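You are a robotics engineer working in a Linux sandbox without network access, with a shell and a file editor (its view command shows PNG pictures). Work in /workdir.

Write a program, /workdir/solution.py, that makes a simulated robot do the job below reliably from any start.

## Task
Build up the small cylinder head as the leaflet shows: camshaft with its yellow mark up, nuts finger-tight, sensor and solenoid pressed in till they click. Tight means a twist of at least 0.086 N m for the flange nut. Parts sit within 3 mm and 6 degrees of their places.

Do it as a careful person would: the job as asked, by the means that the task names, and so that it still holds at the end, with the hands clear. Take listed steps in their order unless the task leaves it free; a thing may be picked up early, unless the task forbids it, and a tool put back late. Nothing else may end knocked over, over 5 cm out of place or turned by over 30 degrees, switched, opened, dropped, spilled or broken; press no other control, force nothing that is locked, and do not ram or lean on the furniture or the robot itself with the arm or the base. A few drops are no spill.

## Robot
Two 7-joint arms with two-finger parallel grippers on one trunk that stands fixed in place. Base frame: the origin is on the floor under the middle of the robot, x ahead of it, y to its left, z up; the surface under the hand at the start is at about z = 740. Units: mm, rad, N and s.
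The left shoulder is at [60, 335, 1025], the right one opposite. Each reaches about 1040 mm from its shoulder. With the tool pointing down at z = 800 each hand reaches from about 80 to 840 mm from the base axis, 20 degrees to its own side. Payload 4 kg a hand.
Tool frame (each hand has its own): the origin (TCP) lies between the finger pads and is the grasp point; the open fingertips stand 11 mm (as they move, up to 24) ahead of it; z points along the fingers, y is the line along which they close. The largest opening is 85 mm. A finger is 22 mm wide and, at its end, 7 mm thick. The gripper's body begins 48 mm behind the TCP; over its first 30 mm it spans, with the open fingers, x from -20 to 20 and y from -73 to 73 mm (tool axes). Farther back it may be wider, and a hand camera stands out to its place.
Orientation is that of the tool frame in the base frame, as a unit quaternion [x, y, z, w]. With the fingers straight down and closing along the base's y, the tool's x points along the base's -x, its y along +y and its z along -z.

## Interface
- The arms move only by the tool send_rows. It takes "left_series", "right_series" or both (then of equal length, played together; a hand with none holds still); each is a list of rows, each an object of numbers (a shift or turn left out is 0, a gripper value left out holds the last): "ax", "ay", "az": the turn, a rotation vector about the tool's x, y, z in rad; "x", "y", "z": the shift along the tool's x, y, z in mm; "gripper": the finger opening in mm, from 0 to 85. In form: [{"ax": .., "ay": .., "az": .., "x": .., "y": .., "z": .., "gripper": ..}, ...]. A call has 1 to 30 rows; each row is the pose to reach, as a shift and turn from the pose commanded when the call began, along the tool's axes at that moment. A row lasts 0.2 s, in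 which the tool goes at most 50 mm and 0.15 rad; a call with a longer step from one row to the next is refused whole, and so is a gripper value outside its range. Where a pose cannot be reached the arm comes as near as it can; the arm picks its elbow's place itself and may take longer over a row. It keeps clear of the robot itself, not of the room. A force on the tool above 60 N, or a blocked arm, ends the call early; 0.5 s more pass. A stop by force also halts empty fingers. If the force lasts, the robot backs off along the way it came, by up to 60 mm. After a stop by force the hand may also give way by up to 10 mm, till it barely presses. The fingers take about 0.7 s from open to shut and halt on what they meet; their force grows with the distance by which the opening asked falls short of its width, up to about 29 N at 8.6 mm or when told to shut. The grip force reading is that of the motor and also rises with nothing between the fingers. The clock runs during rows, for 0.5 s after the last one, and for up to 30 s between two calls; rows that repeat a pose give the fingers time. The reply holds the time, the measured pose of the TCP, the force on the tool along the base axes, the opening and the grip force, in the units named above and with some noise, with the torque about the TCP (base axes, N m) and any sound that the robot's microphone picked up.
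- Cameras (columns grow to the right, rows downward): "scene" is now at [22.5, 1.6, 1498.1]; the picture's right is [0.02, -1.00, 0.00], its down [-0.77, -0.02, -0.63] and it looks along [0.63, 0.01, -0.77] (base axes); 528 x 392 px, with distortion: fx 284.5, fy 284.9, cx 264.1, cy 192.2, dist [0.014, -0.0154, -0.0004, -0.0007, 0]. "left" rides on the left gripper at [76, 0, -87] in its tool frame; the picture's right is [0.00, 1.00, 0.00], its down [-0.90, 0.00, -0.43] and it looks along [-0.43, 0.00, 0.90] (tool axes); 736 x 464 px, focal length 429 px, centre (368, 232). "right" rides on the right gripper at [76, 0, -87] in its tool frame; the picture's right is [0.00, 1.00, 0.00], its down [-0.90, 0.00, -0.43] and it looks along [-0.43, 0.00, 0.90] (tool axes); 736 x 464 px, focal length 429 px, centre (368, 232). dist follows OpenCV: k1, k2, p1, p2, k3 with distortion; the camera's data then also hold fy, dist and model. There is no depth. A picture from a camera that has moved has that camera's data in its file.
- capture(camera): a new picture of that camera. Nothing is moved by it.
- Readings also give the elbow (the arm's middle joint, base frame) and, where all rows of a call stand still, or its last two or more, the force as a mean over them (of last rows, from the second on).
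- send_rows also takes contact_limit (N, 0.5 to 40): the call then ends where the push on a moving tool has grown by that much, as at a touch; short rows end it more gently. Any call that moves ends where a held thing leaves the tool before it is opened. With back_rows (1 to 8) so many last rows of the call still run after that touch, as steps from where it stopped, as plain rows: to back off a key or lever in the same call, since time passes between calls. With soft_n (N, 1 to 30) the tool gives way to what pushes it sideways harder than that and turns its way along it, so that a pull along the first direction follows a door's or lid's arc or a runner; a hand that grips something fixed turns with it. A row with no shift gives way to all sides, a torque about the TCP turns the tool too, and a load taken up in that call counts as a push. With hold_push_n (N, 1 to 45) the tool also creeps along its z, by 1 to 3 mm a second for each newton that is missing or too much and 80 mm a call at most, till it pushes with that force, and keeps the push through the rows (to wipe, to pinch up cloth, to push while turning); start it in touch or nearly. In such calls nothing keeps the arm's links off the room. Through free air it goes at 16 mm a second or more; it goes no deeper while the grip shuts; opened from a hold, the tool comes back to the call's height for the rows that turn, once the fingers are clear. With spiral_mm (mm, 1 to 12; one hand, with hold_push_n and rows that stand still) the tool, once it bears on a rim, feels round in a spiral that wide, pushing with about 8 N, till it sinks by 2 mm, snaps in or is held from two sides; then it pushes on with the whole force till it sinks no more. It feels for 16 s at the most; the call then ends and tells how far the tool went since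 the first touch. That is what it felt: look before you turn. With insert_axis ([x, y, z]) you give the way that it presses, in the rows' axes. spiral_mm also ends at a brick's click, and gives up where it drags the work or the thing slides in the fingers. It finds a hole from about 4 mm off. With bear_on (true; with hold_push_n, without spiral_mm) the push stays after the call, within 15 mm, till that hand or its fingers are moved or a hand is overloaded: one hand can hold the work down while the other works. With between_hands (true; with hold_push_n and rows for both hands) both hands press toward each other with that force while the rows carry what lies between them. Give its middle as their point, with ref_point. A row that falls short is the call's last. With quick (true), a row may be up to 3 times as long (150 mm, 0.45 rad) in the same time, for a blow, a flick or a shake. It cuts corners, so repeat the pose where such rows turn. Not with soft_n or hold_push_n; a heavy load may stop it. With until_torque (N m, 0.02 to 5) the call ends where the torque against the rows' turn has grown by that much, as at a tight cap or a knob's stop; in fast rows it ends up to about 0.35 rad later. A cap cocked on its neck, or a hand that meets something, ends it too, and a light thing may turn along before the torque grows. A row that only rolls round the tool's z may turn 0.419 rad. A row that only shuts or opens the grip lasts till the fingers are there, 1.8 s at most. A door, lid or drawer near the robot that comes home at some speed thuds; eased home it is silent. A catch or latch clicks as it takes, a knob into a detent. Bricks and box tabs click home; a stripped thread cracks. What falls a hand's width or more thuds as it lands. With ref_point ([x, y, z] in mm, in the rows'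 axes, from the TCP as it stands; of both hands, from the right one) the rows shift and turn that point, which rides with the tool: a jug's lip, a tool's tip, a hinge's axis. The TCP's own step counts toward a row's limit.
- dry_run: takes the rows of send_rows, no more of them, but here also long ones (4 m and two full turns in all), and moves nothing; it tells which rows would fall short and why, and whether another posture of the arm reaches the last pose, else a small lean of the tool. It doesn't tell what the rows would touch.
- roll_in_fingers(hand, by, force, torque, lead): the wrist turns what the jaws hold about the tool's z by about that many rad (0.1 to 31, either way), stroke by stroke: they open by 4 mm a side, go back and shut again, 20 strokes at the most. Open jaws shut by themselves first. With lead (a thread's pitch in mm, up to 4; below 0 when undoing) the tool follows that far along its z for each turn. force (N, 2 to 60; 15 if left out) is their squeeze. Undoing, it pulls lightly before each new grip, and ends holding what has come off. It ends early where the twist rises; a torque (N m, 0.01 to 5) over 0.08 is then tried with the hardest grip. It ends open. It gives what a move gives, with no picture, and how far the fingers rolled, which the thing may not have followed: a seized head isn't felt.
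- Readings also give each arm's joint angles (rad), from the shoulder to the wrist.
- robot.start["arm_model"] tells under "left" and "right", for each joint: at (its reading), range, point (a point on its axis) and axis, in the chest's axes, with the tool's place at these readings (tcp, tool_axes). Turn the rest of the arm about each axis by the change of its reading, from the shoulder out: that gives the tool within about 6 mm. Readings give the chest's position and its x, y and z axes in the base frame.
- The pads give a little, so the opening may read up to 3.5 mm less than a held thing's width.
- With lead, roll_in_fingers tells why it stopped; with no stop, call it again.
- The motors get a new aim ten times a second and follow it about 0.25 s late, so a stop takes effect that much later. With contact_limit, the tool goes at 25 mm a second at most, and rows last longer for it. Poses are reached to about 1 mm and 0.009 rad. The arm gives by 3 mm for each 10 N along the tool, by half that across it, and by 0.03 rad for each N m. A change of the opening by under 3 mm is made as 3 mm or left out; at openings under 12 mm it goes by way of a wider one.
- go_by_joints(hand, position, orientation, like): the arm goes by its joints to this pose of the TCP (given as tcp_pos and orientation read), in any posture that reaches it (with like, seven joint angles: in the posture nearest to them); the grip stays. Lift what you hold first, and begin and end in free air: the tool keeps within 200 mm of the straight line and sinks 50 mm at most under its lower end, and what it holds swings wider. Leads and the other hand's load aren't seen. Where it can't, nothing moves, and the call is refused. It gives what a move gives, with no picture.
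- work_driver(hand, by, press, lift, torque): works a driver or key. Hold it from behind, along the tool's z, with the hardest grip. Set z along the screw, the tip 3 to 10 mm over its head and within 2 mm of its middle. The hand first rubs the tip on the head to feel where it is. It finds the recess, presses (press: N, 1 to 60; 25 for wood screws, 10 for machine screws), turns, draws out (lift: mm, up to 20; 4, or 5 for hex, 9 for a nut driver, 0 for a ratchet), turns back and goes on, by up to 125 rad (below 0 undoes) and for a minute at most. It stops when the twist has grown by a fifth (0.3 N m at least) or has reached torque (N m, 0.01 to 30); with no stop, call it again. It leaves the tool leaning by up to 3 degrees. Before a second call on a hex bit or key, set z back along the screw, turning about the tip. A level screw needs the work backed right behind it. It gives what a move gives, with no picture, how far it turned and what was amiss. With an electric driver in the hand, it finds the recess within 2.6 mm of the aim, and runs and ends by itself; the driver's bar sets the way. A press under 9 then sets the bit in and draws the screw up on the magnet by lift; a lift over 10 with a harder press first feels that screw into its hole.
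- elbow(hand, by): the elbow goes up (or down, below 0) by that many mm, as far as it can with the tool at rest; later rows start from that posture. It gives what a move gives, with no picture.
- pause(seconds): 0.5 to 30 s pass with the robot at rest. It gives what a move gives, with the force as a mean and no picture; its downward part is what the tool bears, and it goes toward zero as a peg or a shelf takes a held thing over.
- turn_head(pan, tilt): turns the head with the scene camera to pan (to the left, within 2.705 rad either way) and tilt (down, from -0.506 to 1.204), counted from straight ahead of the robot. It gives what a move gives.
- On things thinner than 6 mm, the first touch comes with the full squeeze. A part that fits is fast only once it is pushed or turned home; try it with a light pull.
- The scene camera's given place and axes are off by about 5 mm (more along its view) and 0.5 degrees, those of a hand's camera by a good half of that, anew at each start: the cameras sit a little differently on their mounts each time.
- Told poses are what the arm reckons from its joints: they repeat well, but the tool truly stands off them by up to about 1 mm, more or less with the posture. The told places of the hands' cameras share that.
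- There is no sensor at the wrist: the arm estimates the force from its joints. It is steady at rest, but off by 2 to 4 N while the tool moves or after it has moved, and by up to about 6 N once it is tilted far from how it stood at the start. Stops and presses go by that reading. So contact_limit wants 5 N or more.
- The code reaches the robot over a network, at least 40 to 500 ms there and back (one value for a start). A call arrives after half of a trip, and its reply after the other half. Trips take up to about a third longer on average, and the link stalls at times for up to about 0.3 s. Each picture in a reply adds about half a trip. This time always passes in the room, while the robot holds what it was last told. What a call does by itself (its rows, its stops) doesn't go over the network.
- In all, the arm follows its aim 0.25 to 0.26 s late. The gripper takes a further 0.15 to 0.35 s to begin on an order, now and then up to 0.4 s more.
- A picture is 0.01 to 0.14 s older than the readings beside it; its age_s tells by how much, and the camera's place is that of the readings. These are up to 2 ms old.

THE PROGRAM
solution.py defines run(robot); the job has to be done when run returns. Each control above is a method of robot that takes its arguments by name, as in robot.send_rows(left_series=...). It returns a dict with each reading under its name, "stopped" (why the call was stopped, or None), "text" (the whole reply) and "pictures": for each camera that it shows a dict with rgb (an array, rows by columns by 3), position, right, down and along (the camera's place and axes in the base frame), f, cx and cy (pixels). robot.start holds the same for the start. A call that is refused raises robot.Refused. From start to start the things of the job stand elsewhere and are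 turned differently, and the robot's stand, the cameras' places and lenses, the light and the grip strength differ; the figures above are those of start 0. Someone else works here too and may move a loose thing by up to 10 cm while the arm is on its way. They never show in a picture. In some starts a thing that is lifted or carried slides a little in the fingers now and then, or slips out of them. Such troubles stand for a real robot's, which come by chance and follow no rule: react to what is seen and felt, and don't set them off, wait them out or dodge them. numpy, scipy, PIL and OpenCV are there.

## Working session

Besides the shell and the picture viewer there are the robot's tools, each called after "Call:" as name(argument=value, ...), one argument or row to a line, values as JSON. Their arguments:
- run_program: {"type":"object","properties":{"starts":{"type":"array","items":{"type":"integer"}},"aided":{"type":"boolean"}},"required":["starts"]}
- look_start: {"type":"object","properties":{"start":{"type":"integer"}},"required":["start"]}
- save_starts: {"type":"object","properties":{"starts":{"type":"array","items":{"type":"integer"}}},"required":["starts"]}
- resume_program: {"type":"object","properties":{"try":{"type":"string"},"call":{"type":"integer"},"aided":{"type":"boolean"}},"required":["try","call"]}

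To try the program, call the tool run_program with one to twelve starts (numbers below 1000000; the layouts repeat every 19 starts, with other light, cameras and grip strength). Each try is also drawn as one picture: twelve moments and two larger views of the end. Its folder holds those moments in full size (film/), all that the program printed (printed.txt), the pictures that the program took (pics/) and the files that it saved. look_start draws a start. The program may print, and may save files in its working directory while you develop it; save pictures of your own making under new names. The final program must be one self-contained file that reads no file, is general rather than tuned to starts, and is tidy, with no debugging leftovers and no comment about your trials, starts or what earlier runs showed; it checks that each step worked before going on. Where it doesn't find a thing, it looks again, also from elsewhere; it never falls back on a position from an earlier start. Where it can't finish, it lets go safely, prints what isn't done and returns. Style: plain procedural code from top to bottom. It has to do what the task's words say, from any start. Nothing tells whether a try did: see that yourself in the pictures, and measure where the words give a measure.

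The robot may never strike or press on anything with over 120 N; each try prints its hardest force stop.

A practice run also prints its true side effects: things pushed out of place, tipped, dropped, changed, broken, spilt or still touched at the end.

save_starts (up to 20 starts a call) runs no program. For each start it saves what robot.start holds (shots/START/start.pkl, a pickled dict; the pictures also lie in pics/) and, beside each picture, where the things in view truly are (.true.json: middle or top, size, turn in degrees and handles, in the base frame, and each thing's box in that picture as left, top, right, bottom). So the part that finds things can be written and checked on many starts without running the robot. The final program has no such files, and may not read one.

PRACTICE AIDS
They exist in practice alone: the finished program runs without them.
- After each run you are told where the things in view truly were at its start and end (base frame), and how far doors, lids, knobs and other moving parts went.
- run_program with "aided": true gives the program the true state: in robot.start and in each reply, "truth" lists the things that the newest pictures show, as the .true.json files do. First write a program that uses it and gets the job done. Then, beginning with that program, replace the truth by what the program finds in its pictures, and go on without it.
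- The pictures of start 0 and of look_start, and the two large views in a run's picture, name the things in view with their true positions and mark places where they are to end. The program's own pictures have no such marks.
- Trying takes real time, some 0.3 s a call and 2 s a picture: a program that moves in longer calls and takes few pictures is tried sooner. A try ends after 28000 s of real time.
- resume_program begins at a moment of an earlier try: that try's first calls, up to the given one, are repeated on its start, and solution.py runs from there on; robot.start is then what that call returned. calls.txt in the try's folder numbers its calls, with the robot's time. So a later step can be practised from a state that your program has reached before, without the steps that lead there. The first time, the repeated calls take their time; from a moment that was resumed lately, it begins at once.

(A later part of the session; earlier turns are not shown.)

```bash
cd /workdir/runs; ls; d=$(ls -d 0* | tail -1); cut -c1-400 $d/printed.txt | sed -E 's/p=\[[^]]*\] F=\[[^]]*\] T=\[[^]]*\] //' ; ls $d/pics | grep png | tr '\n' ' '
```

```text
002_start1
003_start0
004_start0
move right [ 380. -400. 1060.] -1.57 0.0 err [-0.2 -0.8  0.3] [ 0.     0.    -0.007] gap=85.2 gf=0.0 stop=None t=3.1 J [-1.276, 0.195, -1.232, 1.733, 0.188, 1.346, 1.571] E [73.1, -405.0, 1439.0] 
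move left [ 526.4   20.8 1079.6] 0.3 0.16 err [-0.3 -0.4 -0.6] [ 0.001 -0.001  0.002] gap=85.2 gf=0.2 stop=None t=4.9 J [0.419, 0.585, -0.487, 1.023, 0.405, 1.522, 2.007] E [272.0, 242.1, 1377.2] 
move left [526.4  20.8 965.5] 0.3 0.16 err [ 0.2  0.4 -0.7] [-0.001 -0.003 -0.   ] gap=85.2 gf=0.1 stop=None t=6.8 J [0.393, 0.637, -0.471, 1.311, 0.443, 1.201, 1.918] E [291.3, 241.0, 1365.2] left_mean force: [-0.24, 0.33, 1.17] | right_mean force: [-0.31, -0.17, -1.14]
move left [582.   69.3 965.5] 1.57 -0.44 err [ 0.1 -0.   0.1] [-0.004 -0.002  0.006] gap=85.2 gf=0.0 stop=None t=10.3 J [-0.002, 0.668, -0.429, 1.33, -0.185, 1.044, 1.323] E [319.0, 336.0, 1356.9] 
move left [582.   69.3 953.8] 1.57 -0.44 err [ 0.1  0.3 -0.3] [-0.002 -0.002  0.002] gap=85.2 gf=0.1 stop=None t=11.8 J [-0.002, 0.682, -0.429, 1.349, -0.182, 1.016, 1.333] E [323.3, 336.0, 1353.2] left_mean force: [-0.16, 0.85, 2.28] | right_mean force: [-0.23, -0.49, -0.36]
move left [582.   -2.6 951.2] 1.57 0.11 err [ 0.1 -0.4 -0.3] [0.002 0.004 0.003] gap=85.2 gf=0.0 stop=None t=14.6 J [0.557, 0.895, -0.15, 0.78, 0.201, 1.543, 0.899] E [341.0, 161.0, 1288.9] left_mean force: [0.72, -0.23, 0.4] | right_mean force: [-0.32, -0.88, -0.35]
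move left [582.   -2.6 953.8] 1.57 0.11 err [ 0.  -0.1 -0. ] [0.002 0.004 0.003] gap=85.2 gf=0.1 stop=None t=16.2 J [0.557, 0.892, -0.15, 0.777, 0.201, 1.548, 0.901] E [340.1, 161.9, 1290.1] 
move left [559.8  60.2 953.8] 2.36 -0.44 err [-0.7  0.2 -0.4] [-0.004 -0.004  0.002] gap=85.2 gf=0.0 stop=None t=18.6 J [0.295, 0.445, -0.157, 1.714, -0.155, 0.571, 0.471] E [234.1, 282.9, 1405.0] 
move left [559.8  60.2 953.8] 2.36 -0.44 err [-0.4 -0.2 -0.2] [-0.001 -0.004  0.001] gap=85.2 gf=0.0 stop=None t=20.0 J [0.297, 0.447, -0.157, 1.712, -0.154, 0.572, 0.471] E [233.9, 282.0, 1405.0] left_mean force: [0.32, 0.89, 1.69] | right_mean force: [0.26, 0.25, -0.57]
move left [550.7  38.  953.8] 3.14 -0.44 err [-0.6 -0.5  0.3] [ 0.002 -0.003  0.002] gap=85.2 gf=0.1 stop=None t=22.7 J [1.089, 0.524, 0.611, 1.658, -0.07, 0.667, -0.553] E [165.0, 144.1, 1387.0] 
move left [550.7  38.  953.8] 3.14 -0.44 err [-0.5 -0.4  0.2] [ 0.002 -0.003  0.   ] gap=85.2 gf=0.1 stop=None t=24.2 J [1.089, 0.524, 0.611, 1.658, -0.07, 0.667, -0.552] E [165.0, 144.1, 1387.0] left_mean force: [0.45, 1.1, 1.37] | right_mean force: [-0.55, -0.32, -0.18]
move left [590.1  38.  957.3] 3.14 -0.14 err [-0.1 -0.4 -0.4] [ 0.002 -0.001  0.   ] gap=85.2 gf=0.1 stop=None t=26.5 J [0.77, 0.703, 0.454, 1.185, -0.244, 1.183, -0.354] E [260.9, 144.1, 1344.1] left_mean force: [-0.02, -0.37, 0.64] | right_mean force: [-0.63, -0.14, 0.56]
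move left [559.8  15.8 957.3] 3.93 -0.44 err [-0.3 -0.   0.5] [ 0.    -0.002  0.001] gap=85.2 gf=0.0 stop=None t=29.3 J [1.183, 0.822, 0.838, 1.203, -0.15, 1.21, -1.309] E [184.9, 44.0, 1308.1] 
move left [559.8  15.8 953.8] 3.93 -0.44 err [-0.5 -0.4 -0.5] [ 0.002 -0.001 -0.   ] gap=85.2 gf=0.0 stop=None t=30.7 J [1.183, 0.827, 0.834, 1.208, -0.152, 1.203, -1.311] E [185.1, 43.1, 1306.0] left_mean force: [0.33, 0.66, 1.18] | right_mean force: [-0.56, -0.44, 0.78]
move left [582.    6.7 953.8] 4.71 -0.44 err [-0.3  0.2 -1.2] [ 0.004 -0.004  0.004] gap=85.2 gf=0.1 stop=None t=33.5 J [0.855, 1.157, 0.867, 0.386, -0.379, 1.939, -2.028] E [320.0, 43.1, 1190.0] 
move left [582.    6.7 953.8] 4.71 -0.44 err [-0.4  0.1 -0.8] [ 0.001 -0.003  0.002] gap=85.2 gf=0.1 stop=None t=34.9 J [0.855, 1.155, 0.867, 0.387, -0.379, 1.937, -2.026] E [320.0, 43.1, 1190.0] left_mean force: [-0.35, -1.71, -0.34] | right_mean force: [-0.44, -0.3, 0.57]
move left [582.   84.9 949. ] 4.71 0.16 err [-0.2 -0.2  0.1] [ 0.002 -0.001  0.   ] gap=85.2 gf=0.0 stop=None t=37.8 J [0.737, 0.738, 0.742, 1.251, -0.648, 1.328, -1.546] E [277.0, 143.0, 1333.0] left_mean force: [0.4, 0.33, 0.64] | right_mean force: [0.1, -0.82, 0.36]
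move left [730.  295.5 949. ] 4.71 0.01 err [-0.1  0.2  0.1] [-0.002  0.003 -0.003] gap=85.2 gf=0.0 stop=None t=40.4 J [0.209, 1.042, 0.71, 0.545, -0.611, 1.665, -1.431] E [418.9, 261.1, 1233.1] 
move left [730.  295.5 905.6] 4.71 0.01 err [-0.1  0.1  0.3] [-0.    -0.001 -0.003] gap=85.2 gf=0.1 stop=None t=41.8 J [0.251, 1.063, 0.747, 0.677, -0.642, 1.55, -1.382] E [420.0, 244.9, 1225.8] left_mean force: [-0.26, 0.56, -0.49] | right_mean force: [0.36, -0.6, -0.27]
move left [730.  295.5 930. ] 4.71 0.01 err [-0.2 -0.3  0.4] [-0.    -0.001 -0.003] gap=85.2 gf=0.1 stop=None t=43.4 J [0.236, 1.049, 0.744, 0.613, -0.635, 1.611, -1.405] E [417.9, 251.0, 1231.0] 
move left [698.7 272.  930. ] 3.14 -0.44 err [-0.3 -0.5  0.5] [ 0.004 -0.003  0.001] gap=85.2 gf=0.0 stop=None t=46.8 J [0.375, 0.623, 0.428, 1.518, -0.361, 0.62, 0.171] E [293.1, 245.1, 1365.1] 
move left [698.7 272.  903.8] 3.14 -0.44 err [-0.5 -0.4  0.1] [ 0.004 -0.003  0.001] gap=85.2 gf=0.1 stop=None t=48.3 J [0.36, 0.656, 0.398, 1.553, -0.38, 0.55, 0.192] E [304.0, 245.0, 1356.9] left_mean force: [0.54, 1.0, 0.84] | right_mean force: [0.29, 0.28, 0.0]
move left [698.7 272.  930. ] 3.14 -0.44 err [-0.5  0.   0.6] [ 0.002 -0.004  0.   ] gap=85.2 gf=0.0 stop=None t=49.9 J [0.372, 0.621, 0.421, 1.52, -0.356, 0.616, 0.171] E [292.0, 245.7, 1364.9] 
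move left [730.  266.8 930. ] 1.57 -0.14 err [ 0.   0.2 -0.4] [-0.005 -0.002 -0.001] gap=85.2 gf=0.1 stop=None t=53.1 J [0.019, 1.009, -0.021, 0.606, -0.131, 1.522, 1.55] E [416.2, 328.7, 1249.0] 
move left [730.  266.8 907.8] 1.57 -0.14 err [-0.6  0.1 -0.3] [-0.005 -0.001  0.   ] gap=85.2 gf=0.0 stop=None t=54.5 J [0.017, 1.012, -0.023, 0.667, -0.129, 1.457, 1.555] E [417.0, 329.0, 1248.2] left_mean force: [0.04, 0.93, 0.87] | right_mean force: [0.48, -1.62, -0.46]
move left [730.  266.8 930. ] 1.57 -0.14 err [-0.3  0.1  0. ] [-0.005 -0.001  0.   ] gap=85.2 gf=0.0 stop=None t=56.3 J [0.017, 1.005, -0.024, 0.611, -0.127, 1.52, 1.546] E [415.0, 329.1, 1250.1] 
move left [642.5 254.3 930. ] 0.2 0.46 err [-0.3 -0.2 -0.5] [ 0.001 -0.003  0.002] gap=85.2 gf=0.0 stop=None t=59.5 J [0.159, 0.513, -0.096, 1.688, 0.449, 0.562, 2.374] E [264.1, 303.0, 1391.7] 
move left [642.5 254.3 895.8] 0.2 0.46 err [-0.1 -0.6 -0.3] [ 0.001 -0.002  0.002] gap=85.2 gf=0.2 stop=None t=61.0 J [0.185, 0.564, -0.059, 1.73, 0.489, 0.475, 2.316] E [282.0, 294.1, 1380.9] left_mean force: [-0.14, 0.9, 0.77] | right_mean force: [0.43, -0.21, -0.61]
move left [642.5 254.3 930. ] 0.2 0.46 err [ 0.1 -0.6  0.6] [-0.001 -0.002  0.001] gap=85.2 gf=0.0 stop=None t=62.5 J [0.15, 0.515, -0.108, 1.684, 0.457, 0.571, 2.365] E [265.1, 304.1, 1391.0] 
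move left [574.7 312.3 930. ] 0.5 0.46 err [ 0.  -1.2 -0.8] [-0.004 -0.003  0.001] gap=85.2 gf=0.1 stop=None t=64.7 J [0.272, 0.401, 0.091, 1.881, 0.489, 0.555, 2.065] E [220.2, 290.8, 1411.9] 
move left [574.7 312.3 811.1] 0.5 0.46 err [ 0.  -0.3 -0.2] [-0.004 -0.003  0.001] gap=85.2 gf=0.0 stop=None t=66.6 J [0.407, 0.646, 0.286, 2.005, 0.653, 0.194, 1.81] E [296.2, 235.0, 1359.9] left_mean force: [0.21, 0.69, 0.43] | right_mean force: [0.47, -0.67, -1.07]
move left [574.7 312.3 930. ] 0.5 0.46 err [-0.4 -0.7 -0.4] [-0.002 -0.002  0.002] gap=85.2 gf=0.0 stop=None t=68.7 J [0.26, 0.4, 0.073, 1.88, 0.501, 0.559, 2.056] E [219.9, 293.2, 1412.0] 
move left [598.  311.1 930. ] 1.57 0.26 err [ 0.3 -0.3 -0.3] [ 0.006 -0.002  0.005] gap=85.2 gf=0.1 stop=None t=71.3 J [0.318, 0.668, 0.246, 1.328, 0.117, 1.194, 1.4] E [311.0, 254.1, 1354.1] 
move left [598.  311.1 815.2] 1.57 0.26 err [ 0.4 -0.4 -0.4] [ 0.006 -0.002  0.003] gap=85.2 gf=0.1 stop=None t=73.9 J [0.307, 0.815, 0.222, 1.457, 0.122, 0.923, 1.34] E [354.9, 242.0, 1312.0] left_mean force: [-0.71, 0.71, -0.57] | right_mean force: [0.86, -2.17, 0.32]
move left [598.  311.1 930. ] 1.57 0.26 err [ 0.2 -0.4  1.2] [ 0.003 -0.002  0.001] gap=85.2 gf=0.0 stop=None t=75.9 J [0.312, 0.665, 0.241, 1.33, 0.117, 1.194, 1.405] E [310.0, 254.9, 1355.2] 
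move left [566.7 325.  930. ] 3.14 -0.44 err [-0.3 -0.5  0.7] [-0.002 -0.003  0.002] gap=85.2 gf=0.1 stop=None t=79.3 J [0.382, 0.358, 0.485, 1.981, -0.454, 0.428, 0.412] E [202.1, 279.8, 1418.2] 
move left [566.7 325.  808.8] 3.14 -0.44 err [ 0.1 -0.3  0.7] [-0.002 -0.003 -0.   ] gap=85.2 gf=0.1 stop=None t=81.2 J [0.016, 0.599, 0.009, 2.094, -0.665, 0.003, 0.654] E [296.9, 331.9, 1372.2] left_mean force: [0.84, 0.82, 0.5] | right_mean force: [0.48, -0.44, 0.02]
move left [ 400.  400. 1000.] 1.57 0 err [0.1 0.  0. ] [ 0.     0.003 -0.001] gap=85.2 gf=0.1 stop=None t=85.3 J [-0.339, 0.155, -0.152, 1.85, 0.026, 1.141, 1.751] E [117.9, 356.1, 1441.0] 
move right [ 528.7 -170.  1060. ] -3.14 -0.44 err [ 0.   0.  -0.5] [ 0.002 -0.003  0.   ] gap=85.2 gf=0.1 stop=None t=89.0 J [-0.016, 0.218, -0.56, 1.703, 0.422, 0.895, -0.717] E [147.9, -337.8, 1436.1] 
move right [ 528.7 -170.   808.8] -3.14 -0.44 err [ 0.2 -0.3  0.2] [ 0.    -0.003 -0.   ] gap=85.2 gf=0.0 stop=None t=91.5 J [0.541, 0.599, 0.136, 2.103, 1.244, 0.117, -1.663] E [267.1, -211.9, 1371.9] left_mean force: [-1.03, -0.2, 0.44] | right_mean force: [0.19, -0.03, -2.03]
move right [ 528.7 -170.   930. ] -3.14 -0.44 err [-1.2 -0.8 -0.1] [ 0.    -0.003 -0.   ] gap=85.2 gf=0.0 stop=None t=93.7 J [0.124, 0.372, -0.414, 1.965, 0.723, 0.541, -1.056] E [210.1, -317.0, 1418.0] 
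move right [ 560.  -162.7  930. ] -1.57 0.16 err [-0.3 -0.7  0. ] [-0.    -0.001  0.   ] gap=85.2 gf=0.0 stop=None t=97.1 J [-0.065, 0.857, -0.979, 1.302, 0.799, 1.461, 0.653] E [373.0, -359.0, 1304.0] 
move right [ 560.  -162.7  816.2] -1.57 0.16 err [-0.1 -0.3 -0. ] [-0.    -0.002 -0.003] gap=85.2 gf=0.0 stop=None t=99.0 J [-0.051, 0.995, -0.899, 1.436, 0.915, 1.243, 0.536] E [410.1, -354.9, 1257.9] left_mean force: [0.42, -0.26, 0.74] | right_mean force: [0.72, -0.83, 0.18]
move right [ 560.  -162.7  930. ] -1.57 0.16 err [ 0.2 -0.5  0.5] [ 0.001 -0.003 -0.003] gap=85.2 gf=0.0 stop=None t=101.1 J [-0.066, 0.857, -0.983, 1.302, 0.801, 1.461, 0.649] E [373.0, -359.0, 1304.1] 
move right [ 540.6 -164.   930. ] -0.3 0.36 err [ 0.  -0.9  0.3] [ 0.    -0.001  0.004] gap=85.2 gf=0.2 stop=None t=103.9 J [-0.251, 0.777, -1.239, 1.761, 1.173, 1.208, 1.492] E [338.9, -412.1, 1328.9] 
move right [ 540.6 -164.   813.4] -0.3 0.36 err [-0.7 -0.7  0.1] [0.001 0.001 0.002] gap=85.2 gf=0.1 stop=None t=105.8 J [-0.161, 0.948, -1.059, 1.888, 1.433, 1.056, 1.239] E [393.2, -393.0, 1275.1] left_mean force: [0.49, -0.16, 1.0] | right_mean force: [0.49, -0.79, -0.66]
move right [ 540.6 -164.   930. ] -0.3 0.36 err [-0.3 -0.5  0.7] [0.003 0.    0.003] gap=85.2 gf=0.1 stop=None t=107.8 J [-0.253, 0.775, -1.237, 1.759, 1.168, 1.206, 1.492] E [338.9, -412.1, 1328.9] 
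move right [ 626.9 -230.7  930. ] -0.3 0.36 err [ 0.  -0.4  0. ] [0.004 0.007 0.003] gap=85.2 gf=0.0 stop=None t=109.3 J [-0.367, 0.876, -1.213, 1.56, 1.196, 1.213, 1.773] E [355.0, -453.0, 1298.7] 
move right [ 626.9 -230.7  837.4] -0.3 0.36 err [-0.2 -1.2 -0.2] [0.003 0.002 0.003] gap=85.2 gf=0.1 stop=None t=111.1 J [-0.33, 0.991, -1.098, 1.672, 1.372, 1.075, 1.602] E [387.9, -451.2, 1259.8] left_mean force: [0.17, 0.43, 0.57] | right_mean force: [0.05, 0.46, 0.33]
move right [ 626.9 -230.7  930. ] -0.3 0.36 err [-0.6 -0.1  0.7] [0.003 0.002 0.003] gap=85.2 gf=0.2 stop=None t=113.3 J [-0.367, 0.874, -1.215, 1.566, 1.201, 1.213, 1.766] E [354.0, -453.0, 1299.0] 
move right [ 628.7 -241.   930. ] -3.14 -0.44 err [ 0.1 -0.5  0. ] [ 0.002 -0.004 -0.002] gap=85.2 gf=0.1 stop=None t=119.3 J [-0.154, 0.538, -0.518, 1.726, 0.681, 0.592, -0.754] E [268.9, -369.0, 1387.9] 
move right [ 628.7 -241.   838.8] -3.14 -0.44 err [-0.6 -0.5 -0.5] [ 0.002 -0.003  0.   ] gap=85.2 gf=0.2 stop=None t=121.2 J [0.009, 0.656, -0.278, 1.833, 0.857, 0.333, -0.965] E [315.0, -333.1, 1358.8] left_mean force: [-0.28, 0.99, 0.86] | right_mean force: [-0.66, 0.77, -2.16]
move right [ 628.7 -241.   930. ] -3.14 -0.44 err [-0.4 -0.2  0.7] [ 0.002 -0.003  0.   ] gap=85.2 gf=0.1 stop=None t=123.1 J [-0.154, 0.536, -0.52, 1.728, 0.682, 0.592, -0.754] E [269.0, -368.8, 1388.1] 
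move right [ 781.7 -236.   930. ] -3.14 -0.44 err [ 0.  -0.6  0.6] [0.004 0.002 0.001] gap=85.2 gf=0.0 stop=None t=124.8 J [-0.08, 0.86, -0.52, 1.11, 0.625, 0.867, -0.511] E [375.0, -362.0, 1302.0] 
move right [ 781.7 -236.   830.8] -3.14 -0.44 err [-0.2 -1.2 -0. ] [ 0.002 -0.004  0.   ] gap=85.2 gf=0.1 stop=None t=126.6 J [-0.063, 0.965, -0.45, 1.229, 0.728, 0.653, -0.637] E [403.1, -358.1, 1266.9] left_mean force: [-0.81, 1.13, 0.43] | right_mean force: [0.37, 0.92, -1.66]
move right [ 450. -300.  900.] -3.14 0 err [-0.4 -0.1 -0.1] [ 0.    -0.01   0.002] gap=85.2 gf=0.2 stop=None t=129.6 J [-0.445, 0.473, -0.717, 1.904, 0.396, 0.899, -0.466] E [227.0, -416.9, 1400.8] 
move right [ 450. -300.  900.] -3.14 0.0 err [ 0.  -0.3 -0.3] [ 0.    -0.004  0.002] gap=85.2 gf=0.0 stop=None t=131.4 J [-0.443, 0.478, -0.717, 1.899, 0.394, 0.906, -0.464] E [228.0, -417.9, 1400.2] left_mean force: [-0.62, -0.11, 1.45] | right_mean force: [0.47, 0.42, 0.12]
move right [ 450. -300.  900.] -3.14 0.0 err [ 0.1 -0.3 -0.2] [ 0.    -0.004  0.002] gap=60.5 gf=0.1 stop=None t=134.2 J [-0.443, 0.478, -0.717, 1.899, 0.394, 0.906, -0.464] E [228.0, -417.9, 1400.2] left_mean force: [-0.62, -0.13, 1.41] | right_mean force: [0.45, 0.46, 0.15]
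move right [ 450. -300.  900.] -3.14 0.0 err [ 0.1 -0.3 -0.2] [ 0.    -0.004  0.002] gap=40.3 gf=0.0 stop=None t=137.2 J [-0.443, 0.478, -0.717, 1.899, 0.394, 0.906, -0.464] E [228.0, -417.9, 1400.2] left_mean force: [-0.62, -0.12, 1.44] | right_mean force: [0.49, 0.44, 0.2]
move right [ 450. -300.  900.] -3.14 0.0 err [ 0.1 -0.3 -0.2] [ 0.    -0.004  0.002] gap=30.5 gf=0.2 stop=None t=139.9 J [-0.443, 0.478, -0.717, 1.899, 0.394, 0.906, -0.464] E [228.0, -417.9, 1400.2] left_mean force: [-0.63, -0.14, 1.44] | right_mean force: [0.45, 0.47, 0.2]
move right [ 450. -300.  900.] -3.14 0.0 err [ 0.1 -0.3 -0.2] [ 0.    -0.004  0.002] gap=20.4 gf=0.1 stop=None t=142.7 J [-0.443, 0.478, -0.717, 1.899, 0.394, 0.906, -0.464] E [228.0, -417.9, 1400.2] left_mean force: [-0.64, -0.12, 1.49] | right_mean force: [0.44, 0.48, 0.21]
move right [ 450. -300.  900.] -3.14 0.0 err [ 0.1 -0.3 -0.2] [ 0.    -0.004  0.002] gap=10.3 gf=0.1 stop=None t=145.5 J [-0.443, 0.478, -0.717, 1.899, 0.394, 0.906, -0.464] E [228.0, -417.9, 1400.2] left_mean force: [-0.64, -0.11, 1.47] | right_mean force: [0.47, 0.46, 0.16]
move right [ 450. -300.  900.] -3.14 0.0 err [ 0.1 -0.3 -0.2] [ 0.    -0.004  0.002] gap=0.0 gf=21.7 stop=None t=148.2 J [-0.443, 0.478, -0.717, 1.899, 0.394, 0.906, -0.464] E [228.0, -417.9, 1400.2] left_mean force: [-0.67, -0.1, 1.45] | right_mean force: [0.47, 0.45, 0.13]
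real 80.2565245628357
000_left.png 000_right.png 000_scene.png 005_left.png 009_left.png 011_left.png 016_left.png 020_left.png 022_left.png 026_left.png 030_left.png 032_left.png 036_left.png 041_left.png 046_left.png 051_left.png 056_left.png 061_left.png 066_left.png 072_right.png 077_right.png 082_right.png 087_right.png 093_right.png 098_right.png 102_right.png 104_right.png 106_right.png 109_right.png 111_right.png 113_right.png 116_right.png 
```

```bash
cd /workdir/dev; cat > mont.py <<'E'
import cv2,numpy as np,sys,glob
# mont.py out cols scale files...
out,cols,sc=sys.argv[1],int(sys.argv[2]),float(sys.argv[3])
ims=[]
for f in sys.argv[4:]:
    i=cv2.imread(f); i=cv2.resize(i,(int(736*sc),int(464*sc)),interpolation=cv2.INTER_AREA if sc<1 else cv2.INTER_CUBIC)
    ims.append(cv2.putText(i,f.split('/')[-1][:-4],(5,18),0,0.55,(0,255,0),2))
while len(ims)%cols: ims.append(ims[0]*0)
cv2.imwrite(out,np.vstack([np.hstack(ims[r:r+cols]) for r in range(0,len(ims),cols)]))
E
cd ../runs/004_start0/pics; python3 ../../../dev/mont.py /tmp/a.png 2 1 005_left.png 011_left.png 020_left.png 032_left.png 036_left.png 041_left.png 046_left.png 051_left.png;  python3 ../../../dev/mont.py /tmp/b.png 2 1 056_left.png 061_left.png 066_left.png 072_right.png 077_right.png 082_right.png 087_right.png 098_right.png
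```

```text
(no output)
```

View /tmp/a.png

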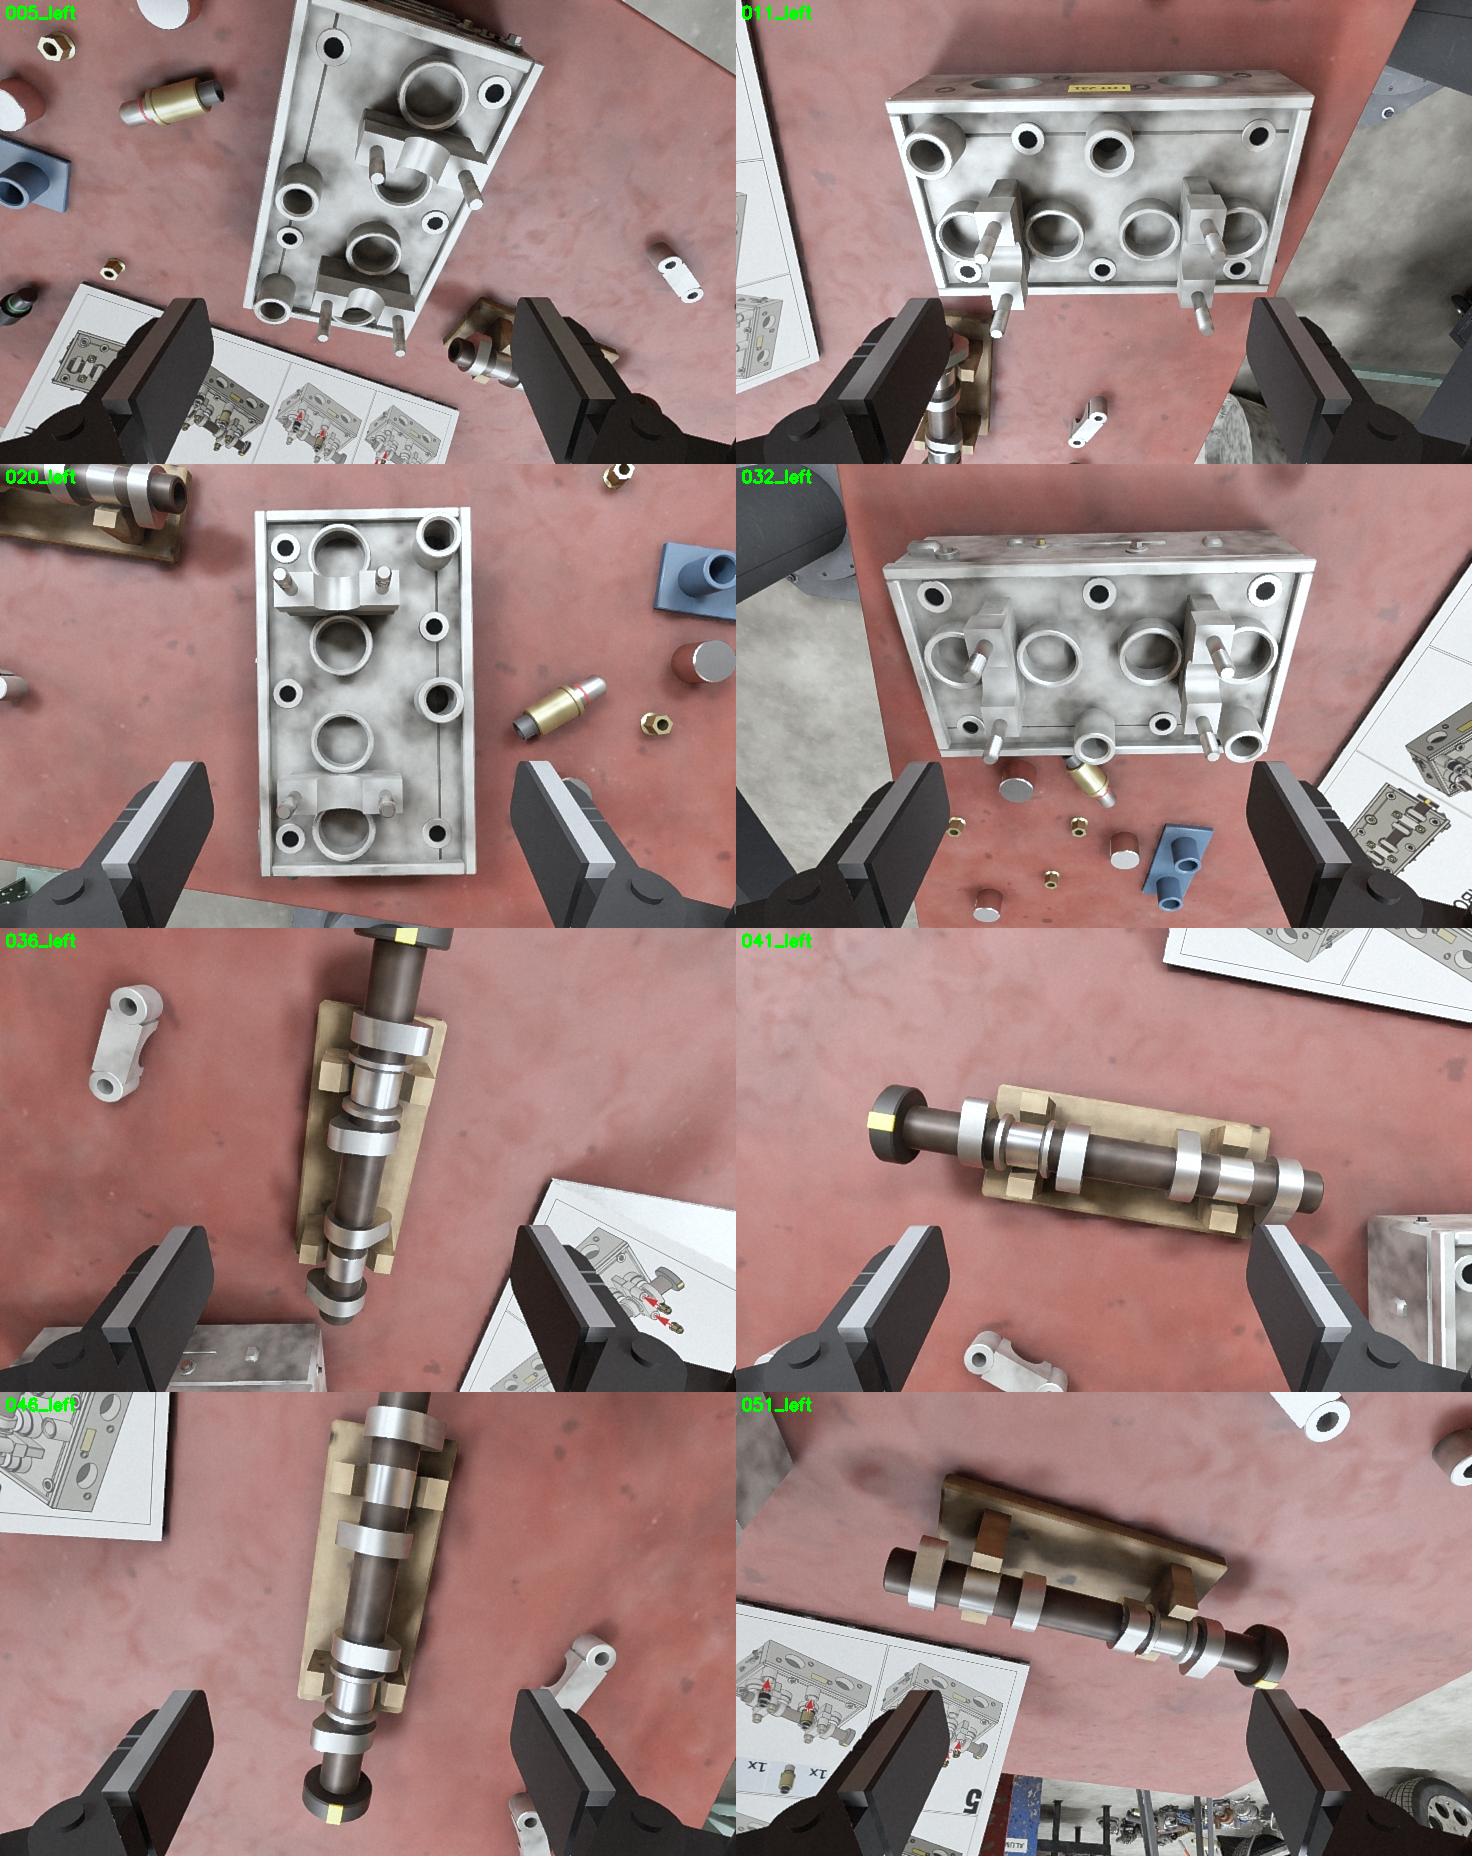

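View /tmp/b.png

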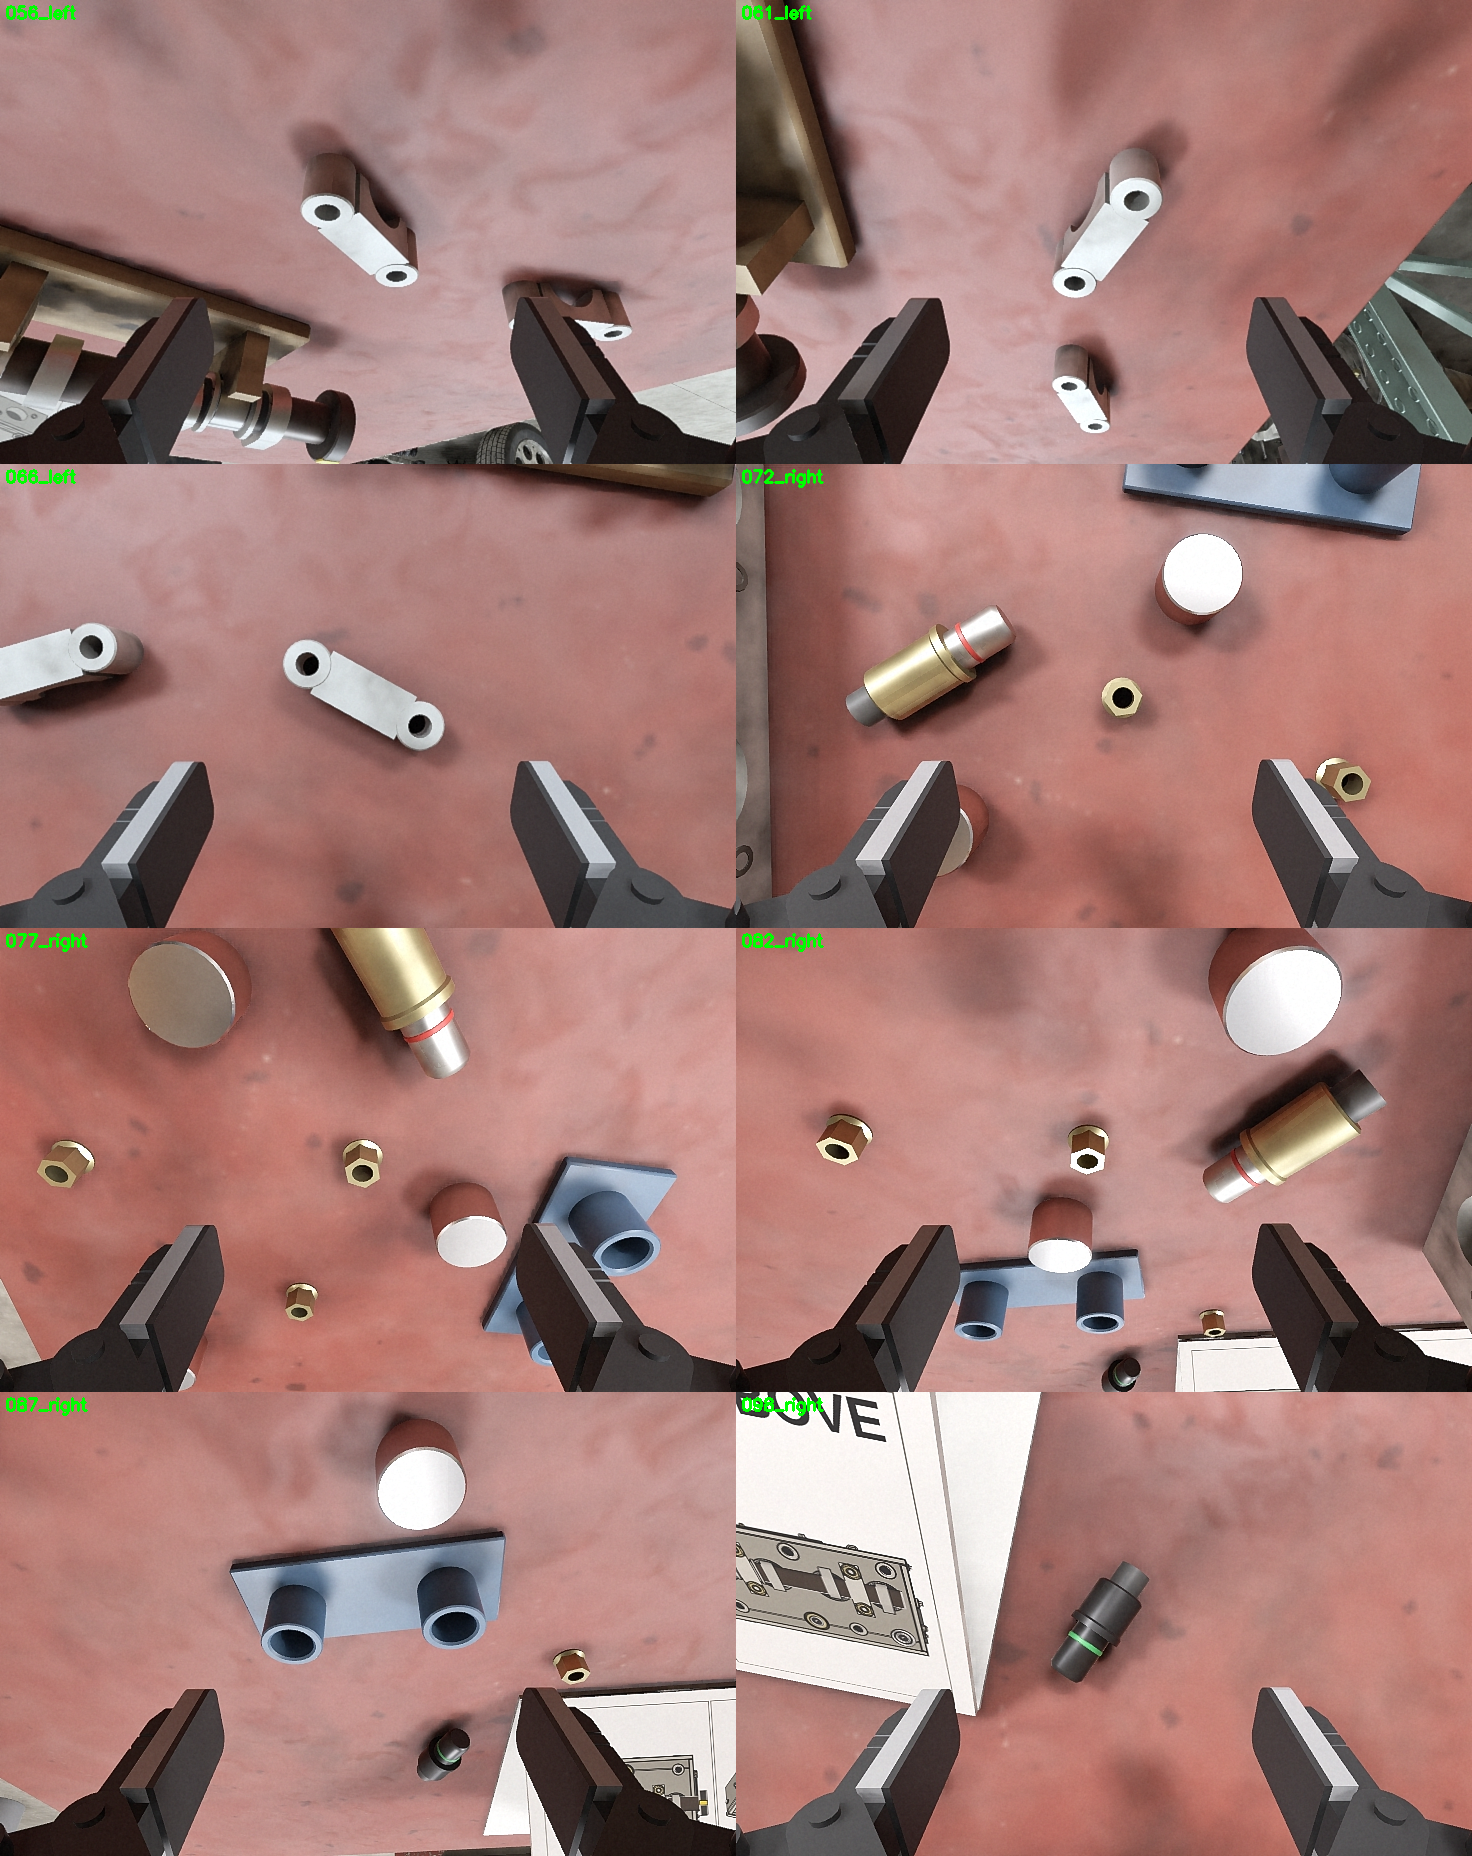

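```bash
cd /workdir/dev; cat > tools.py <<'E'
import numpy as np, cv2, json, glob
from scipy.spatial.transform import Rotation as Rot
def load(f):
    f=f[:-4] if f.endswith('.png') else f
    d=json.load(open(f+'.json')); d={k:(np.array(v,float) if isinstance(v,list) else v) for k,v in d.items()}
    d['rgb']=cv2.imread(f+'.png')[:,:,::-1].copy(); return d
def ray(c,uv):
    v=c['along']+c['right']*(uv[0]-c['cx'])/c['f']+c['down']*(uv[1]-c['cy'])/c['f']; return v/np.linalg.norm(v)
def tri(obs):
    A=np.zeros((3,3)); b=np.zeros(3)
    for c,uv in obs:
        v=ray(c,uv); M=np.eye(3)-np.outer(v,v); A+=M; b+=M@c['position']
    return np.linalg.solve(A,b)
def onz(c,uv,z):
    v=ray(c,uv); return c['position']+v*(z-c['position'][2])/v[2]
def crop(f,box,s,out,grid=10):
    i=cv2.imread(f); x0,y0,x1,y1=box
    i=cv2.resize(i[y0:y1,x0:x1],None,fx=s,fy=s,interpolation=cv2.INTER_CUBIC)
    if out: cv2.imwrite(out,i)
    return i
E
python3 - <<'E'
from tools import *
P='../runs/004_start0/pics/'
a,b,c=load(P+'020_left'),load(P+'011_left'),load(P+'032_left')
F={'bolt++':((285,84),(231,271),(526,127)),'boltmid-':((434,162),(292,139),(426,260)),'boltmid+':((288,229),(366,270),(363,130)),'bolt-+':((290,375),(501,268),(198,132)),'bolt--':((437,369),(523,135),(234,262)),
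'portc':((438,71),(190,156),(508,282)),'portm':((438,235),(373,154),(358,284)),'bore2':((341,182),(319,234),(414,189)),'bore3':((342,279),(414,231),(314,193)),
's++':((280,110),(263,332),(491,207)),'s+-':((383,109),(249,257),(478,290)),'s-+':((286,342),(470,329),(239,213)),'s--':((388,339),(483,251),(256,295)),
'c++':((255,47),(207,295),(580,99)),'c+-':((470,43),(151,102),(532,287)),'c--':((476,410),(579,97),(205,292)),'c-+':((262,413),(532,290),(149,104))}
R=Rot.from_euler('z',1,degrees=True).as_matrix()
for k,u in F.items(): print(k,np.round(R.T@(tri(list(zip((a,b,c),u)))-[582,38,740]),1))
E
```

```text
bolt++ [91.7 48.5 55.3]
boltmid- [ 40.9 -43.8  55.4]
boltmid+ [ 0.6 48.8 56. ]
bolt-+ [-91.2  49.4  55.4]
bolt-- [-89.8 -43.5  54. ]
portc [ 89.8 -43.8  79.2]
portm [ -4.7 -42.6  78.9]
bore2 [29.2 14.8 63. ]
bore3 [-29.8  14.3  63.3]
s++ [ 56.   38.6 123.4]
s+- [ 56.   -9.8 123.1]
s-+ [-53.8  38.1 123.7]
s-- [-54.3 -10.6 122.5]
c++ [112.6  65.5  60.6]
c+- [114.2 -66.7  58.6]
c-- [-113.7  -66.    59.2]
c-+ [-113.3   66.4   58.4]
```

```bash
cd /workdir/dev; cat >> tools.py <<'E'
from scipy.optimize import least_squares
CAMP=np.array([76.,0,-87]); CT=np.arctan2(0.4289,0.9033)
def camRT(c,m=None):
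    R=np.stack([c['right'],c['down'],c['along']],1); U,_,V=np.linalg.svd(R); R=U@V; t=c['position']
    if m is not None: t=t+R@m[:3]; R=R@Rot.from_rotvec(m[3:]).as_matrix()
    return R,t
def proj(c,P,m=None):
    R,t=camRT(c,m); q=(P-t)@R
    return q[:,:2]/q[:,2:]*c['f']+[c['cx'],c['cy']]
def circ(x,y,z,r,n=24):
    a=np.arange(n)*2*np.pi/n+0.05
    return np.stack([x+r*np.cos(a),y+r*np.sin(a),z+0*a],1),np.stack([-np.sin(a),np.cos(a),0*a],1)
def line(a,b,n):
    a,b=np.array(a,float),np.array(b,float); t=((np.arange(n)+.5)/n)[:,None]
    return a+(b-a)*t,np.tile((b-a)/np.linalg.norm(b-a),(n,1))
def cat(l): return np.vstack([a for a,b in l]),np.vstack([b for a,b in l])
def search(c,uv,n,reach):
    if 'f32' not in c: c['f32']=cv2.GaussianBlur(c['rgb'].astype(np.float32),(0,0),0.7)
    s=np.arange(-reach-1,reach+1.01,0.5); t=np.stack([-n[:,1],n[:,0]],1)
    pr=0
    for k in(-1,0,1):
        xy=(uv+k*t)[:,None]+s[None,:,None]*n[:,None]
        pr=pr+cv2.remap(c['f32'],xy[...,0].astype(np.float32),xy[...,1].astype(np.float32),cv2.INTER_LINEAR)/3
    g=np.linalg.norm(pr[:,2:]-pr[:,:-2],axis=2)/1.73; s=s[1:-1]
    pk=(g[:,1:-1]>=g[:,:-2])&(g[:,1:-1]>g[:,2:])
    sc=g[:,1:-1]*pk*np.exp(-0.5*(s[1:-1]/(0.6*reach))**2); i=sc.argmax(1)+1; r=np.arange(len(uv))
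    a,b,d=g[r,i-1],g[r,i],g[r,i+1]
    off=s[i]+0.25*np.clip((a-d)/np.minimum(a-2*b+d,-1e-6),-1,1)
    ok=(sc.max(1)>4)&(uv[:,0]>5)&(uv[:,0]<730)&(uv[:,1]>5)&(uv[:,1]<458)
    return off,b*ok
def draw(c,uv,s=3,box=None,col=(0,255,0)):
    if box is None: box=np.clip(np.r_[uv.min(0)-15,uv.max(0)+15],0,[736,464,736,464]).astype(int)
    x0,y0,x1,y1=box; im=cv2.resize(c['rgb'][y0:y1,x0:x1,::-1],None,fx=s,fy=s,interpolation=cv2.INTER_CUBIC)
    for u in (uv-[x0,y0]+.5)*s-.5: cv2.circle(im,(int(round(u[0])),int(round(u[1]))),1,col,-1)
    return im
def tile(ims,cols,out):
    rows=[]
    for k in range(0,len(ims),cols):
        r=ims[k:k+cols]; H=max(i.shape[0] for i in r); rows.append(np.hstack([np.pad(i,((0,H-i.shape[0]),(0,4),(0,0))) for i in r]))
    W=max(r.shape[1] for r in rows); cv2.imwrite(out,np.vstack([np.pad(r,((0,4),(0,W-r.shape[1]),(0,0))) for r in rows]))
def bundle(cams,model,p0,free,mount,fitmount=True,perview=0.5,reaches=(6,4,3,2,2),verbose=True):
    """model(p,campos)->(P,T) world"""
    p=dict(p0); m=np.array(mount,float); dv=np.zeros((len(cams),3))
    for reach in reaches:
        obs=[]
        for c,d in zip(cams,dv):
            eye=camRT(c,m)[1]; P,T=model(p,eye); uv=proj(c,P+d,m); t=proj(c,P+d+T*.1,m)-uv; t/=np.linalg.norm(t,axis=1,keepdims=True)+1e-12
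            n=np.stack([t[:,1],-t[:,0]],1); off,g=search(c,uv,n,reach)
            obs.append((n,(uv*n).sum(1)+off,np.minimum(g/20,1),eye))
        def res(x):
            q=dict(p); q.update(zip(free,x)); k=len(free); mm=x[k:k+6] if fitmount else m; D=x[k+6:].reshape(-1,3)
            r=[w*((proj(c,model(q,eye)[0]+d,mm)*n).sum(1)-t) for c,d,(n,t,w,eye) in zip(cams,D,obs)]
            return np.concatenate(r+[D.ravel()/perview*.5,x[k:k+3]/30,x[k+3:k+6]*10,(x[:k]-[p0[f] for f in free])/50])
        s=least_squares(res,np.r_[[p[f] for f in free],m,dv.ravel()],loss='cauchy',f_scale=max(0.4,reach/5),x_scale='jac',max_nfev=12)
        k=len(free); p.update(zip(free,s.x)); dv=s.x[k+6:].reshape(-1,3)
        if fitmount: m=s.x[k:k+6]
    if verbose: print({f:round(float(p[f]),2) for f in free},'mount',np.round(m[:3],2),np.round(np.degrees(m[3:]),3),'med',np.median(np.abs(s.fun[s.fun!=0])),'\ndv',np.round(dv,2).tolist())
    return p,m,dv
def place(PT,x,y,z,yaw):
    R=Rot.from_euler('z',yaw,degrees=True).as_matrix(); return PT[0]@R.T+[x,y,z],PT[1]@R.T
E
cat > fit_head.py <<'E'
from tools import *
import pickle
P='../runs/004_start0/pics/'
cams=[load(P+f'{k:03d}_left') for k in (5,9,11,16,20,22,26,30,32)]
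p=dict(x=582,y=38,yaw=1,zb=55.5,rh=5,rb=9,zp=79,rpo=12,rpi=8.7,zt=63,rto=18.3,rti=15.8,zr=59,hx=112,hy=66,zs=123,rs=3.3,
 b0x=91.7,b0y=48.5,b1x=40.9,b1y=-43.8,b2x=0.6,b2y=48.8,b3x=-91.2,b3y=49.4,b4x=-89.8,b4y=-43.5,p0x=89.8,p0y=-43.8,p1x=-4.7,p1y=-42.6,cy=14.5,t0=-81,t1=-29.5,t2=29.5,t3=81,s0=-54,s1=56,sy=24)
def model(p,eye):
    l=[]
    for i in range(5): l+=[circ(p[f'b{i}x'],p[f'b{i}y'],p['zb'],p['rh']),circ(p[f'b{i}x'],p[f'b{i}y'],p['zb'],p['rb'])]
    for i in range(2): l+=[circ(p[f'p{i}x'],p[f'p{i}y'],p['zp'],p[r],32) for r in('rpo','rpi')]
    for i in range(4): l+=[circ(p[f't{i}'],p['cy'],p['zt'],p[r],40) for r in('rto','rti')]
    for s in('s0','s1'):
        for k in(-1,1): l.append(circ(p[s],p['cy']+k*p['sy'],p['zs'],p['rs'],16))
    c=[(p['hx']*a,p['hy']*b,p['zr']) for a,b in((1,1),(-1,1),(-1,-1),(1,-1))]
    l+=[line(c[i],c[(i+1)%4],40) for i in range(4)]
    return place(cat(l),p['x'],p['y'],740,p['yaw'])
if __name__=='__main__':
    p,m,dv=bundle(cams,model,p,list(p),np.zeros(6),reaches=(6,5,4,3,2,2))
    pickle.dump((p,m,dv),open('head_fit.pkl','wb'))
    tile([draw(cams[i],proj(cams[i],model(p,0)[0]+dv[i],m),3) for i in(2,8)],1,'/tmp/a.png')
E
time python3 fit_head.py
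```

```text
{'x': 581.58, 'y': 37.77, 'yaw': 0.63, 'zb': 60.15, 'rh': 5.03, 'rb': 8.91, 'zp': 82.81, 'rpo': 12.69, 'rpi': 8.49, 'zt': 70.88, 'rto': 18.41, 'rti': 14.96, 'zr': 63.19, 'hx': 110.93, 'hy': 65.29, 'zs': 126.99, 'rs': 2.78, 'b0x': 89.29, 'b0y': 47.64, 'b1x': 39.77, 'b1y': -42.67, 'b2x': 0.18, 'b2y': 47.6, 'b3x': -89.09, 'b3y': 47.62, 'b4x': -87.05, 'b4y': -42.66, 'p0x': 87.41, 'p0y': -42.62, 'p1x': -4.77, 'p1y': -42.66, 'cy': 13.89, 't0': -80.34, 't1': -28.62, 't2': 28.88, 't3': 80.36, 's0': -54.29, 's1': 54.65, 'sy': 23.8} mount [1.95 0.55 2.93] [-0.347 -0.17   0.212] med 0.15752518562624118 
dv [[-0.0, 0.06, -0.05], [-0.38, -0.22, -0.13], [0.17, -0.09, -0.15], [-0.09, 0.02, -0.27], [-0.16, 0.2, 0.14], [0.03, 0.15, 0.15], [0.17, 0.11, 0.02], [0.23, -0.14, 0.08], [-0.08, -0.1, 0.15]]
real	0m36.384s
user	0m42.832s
sys	0m0.402s
```

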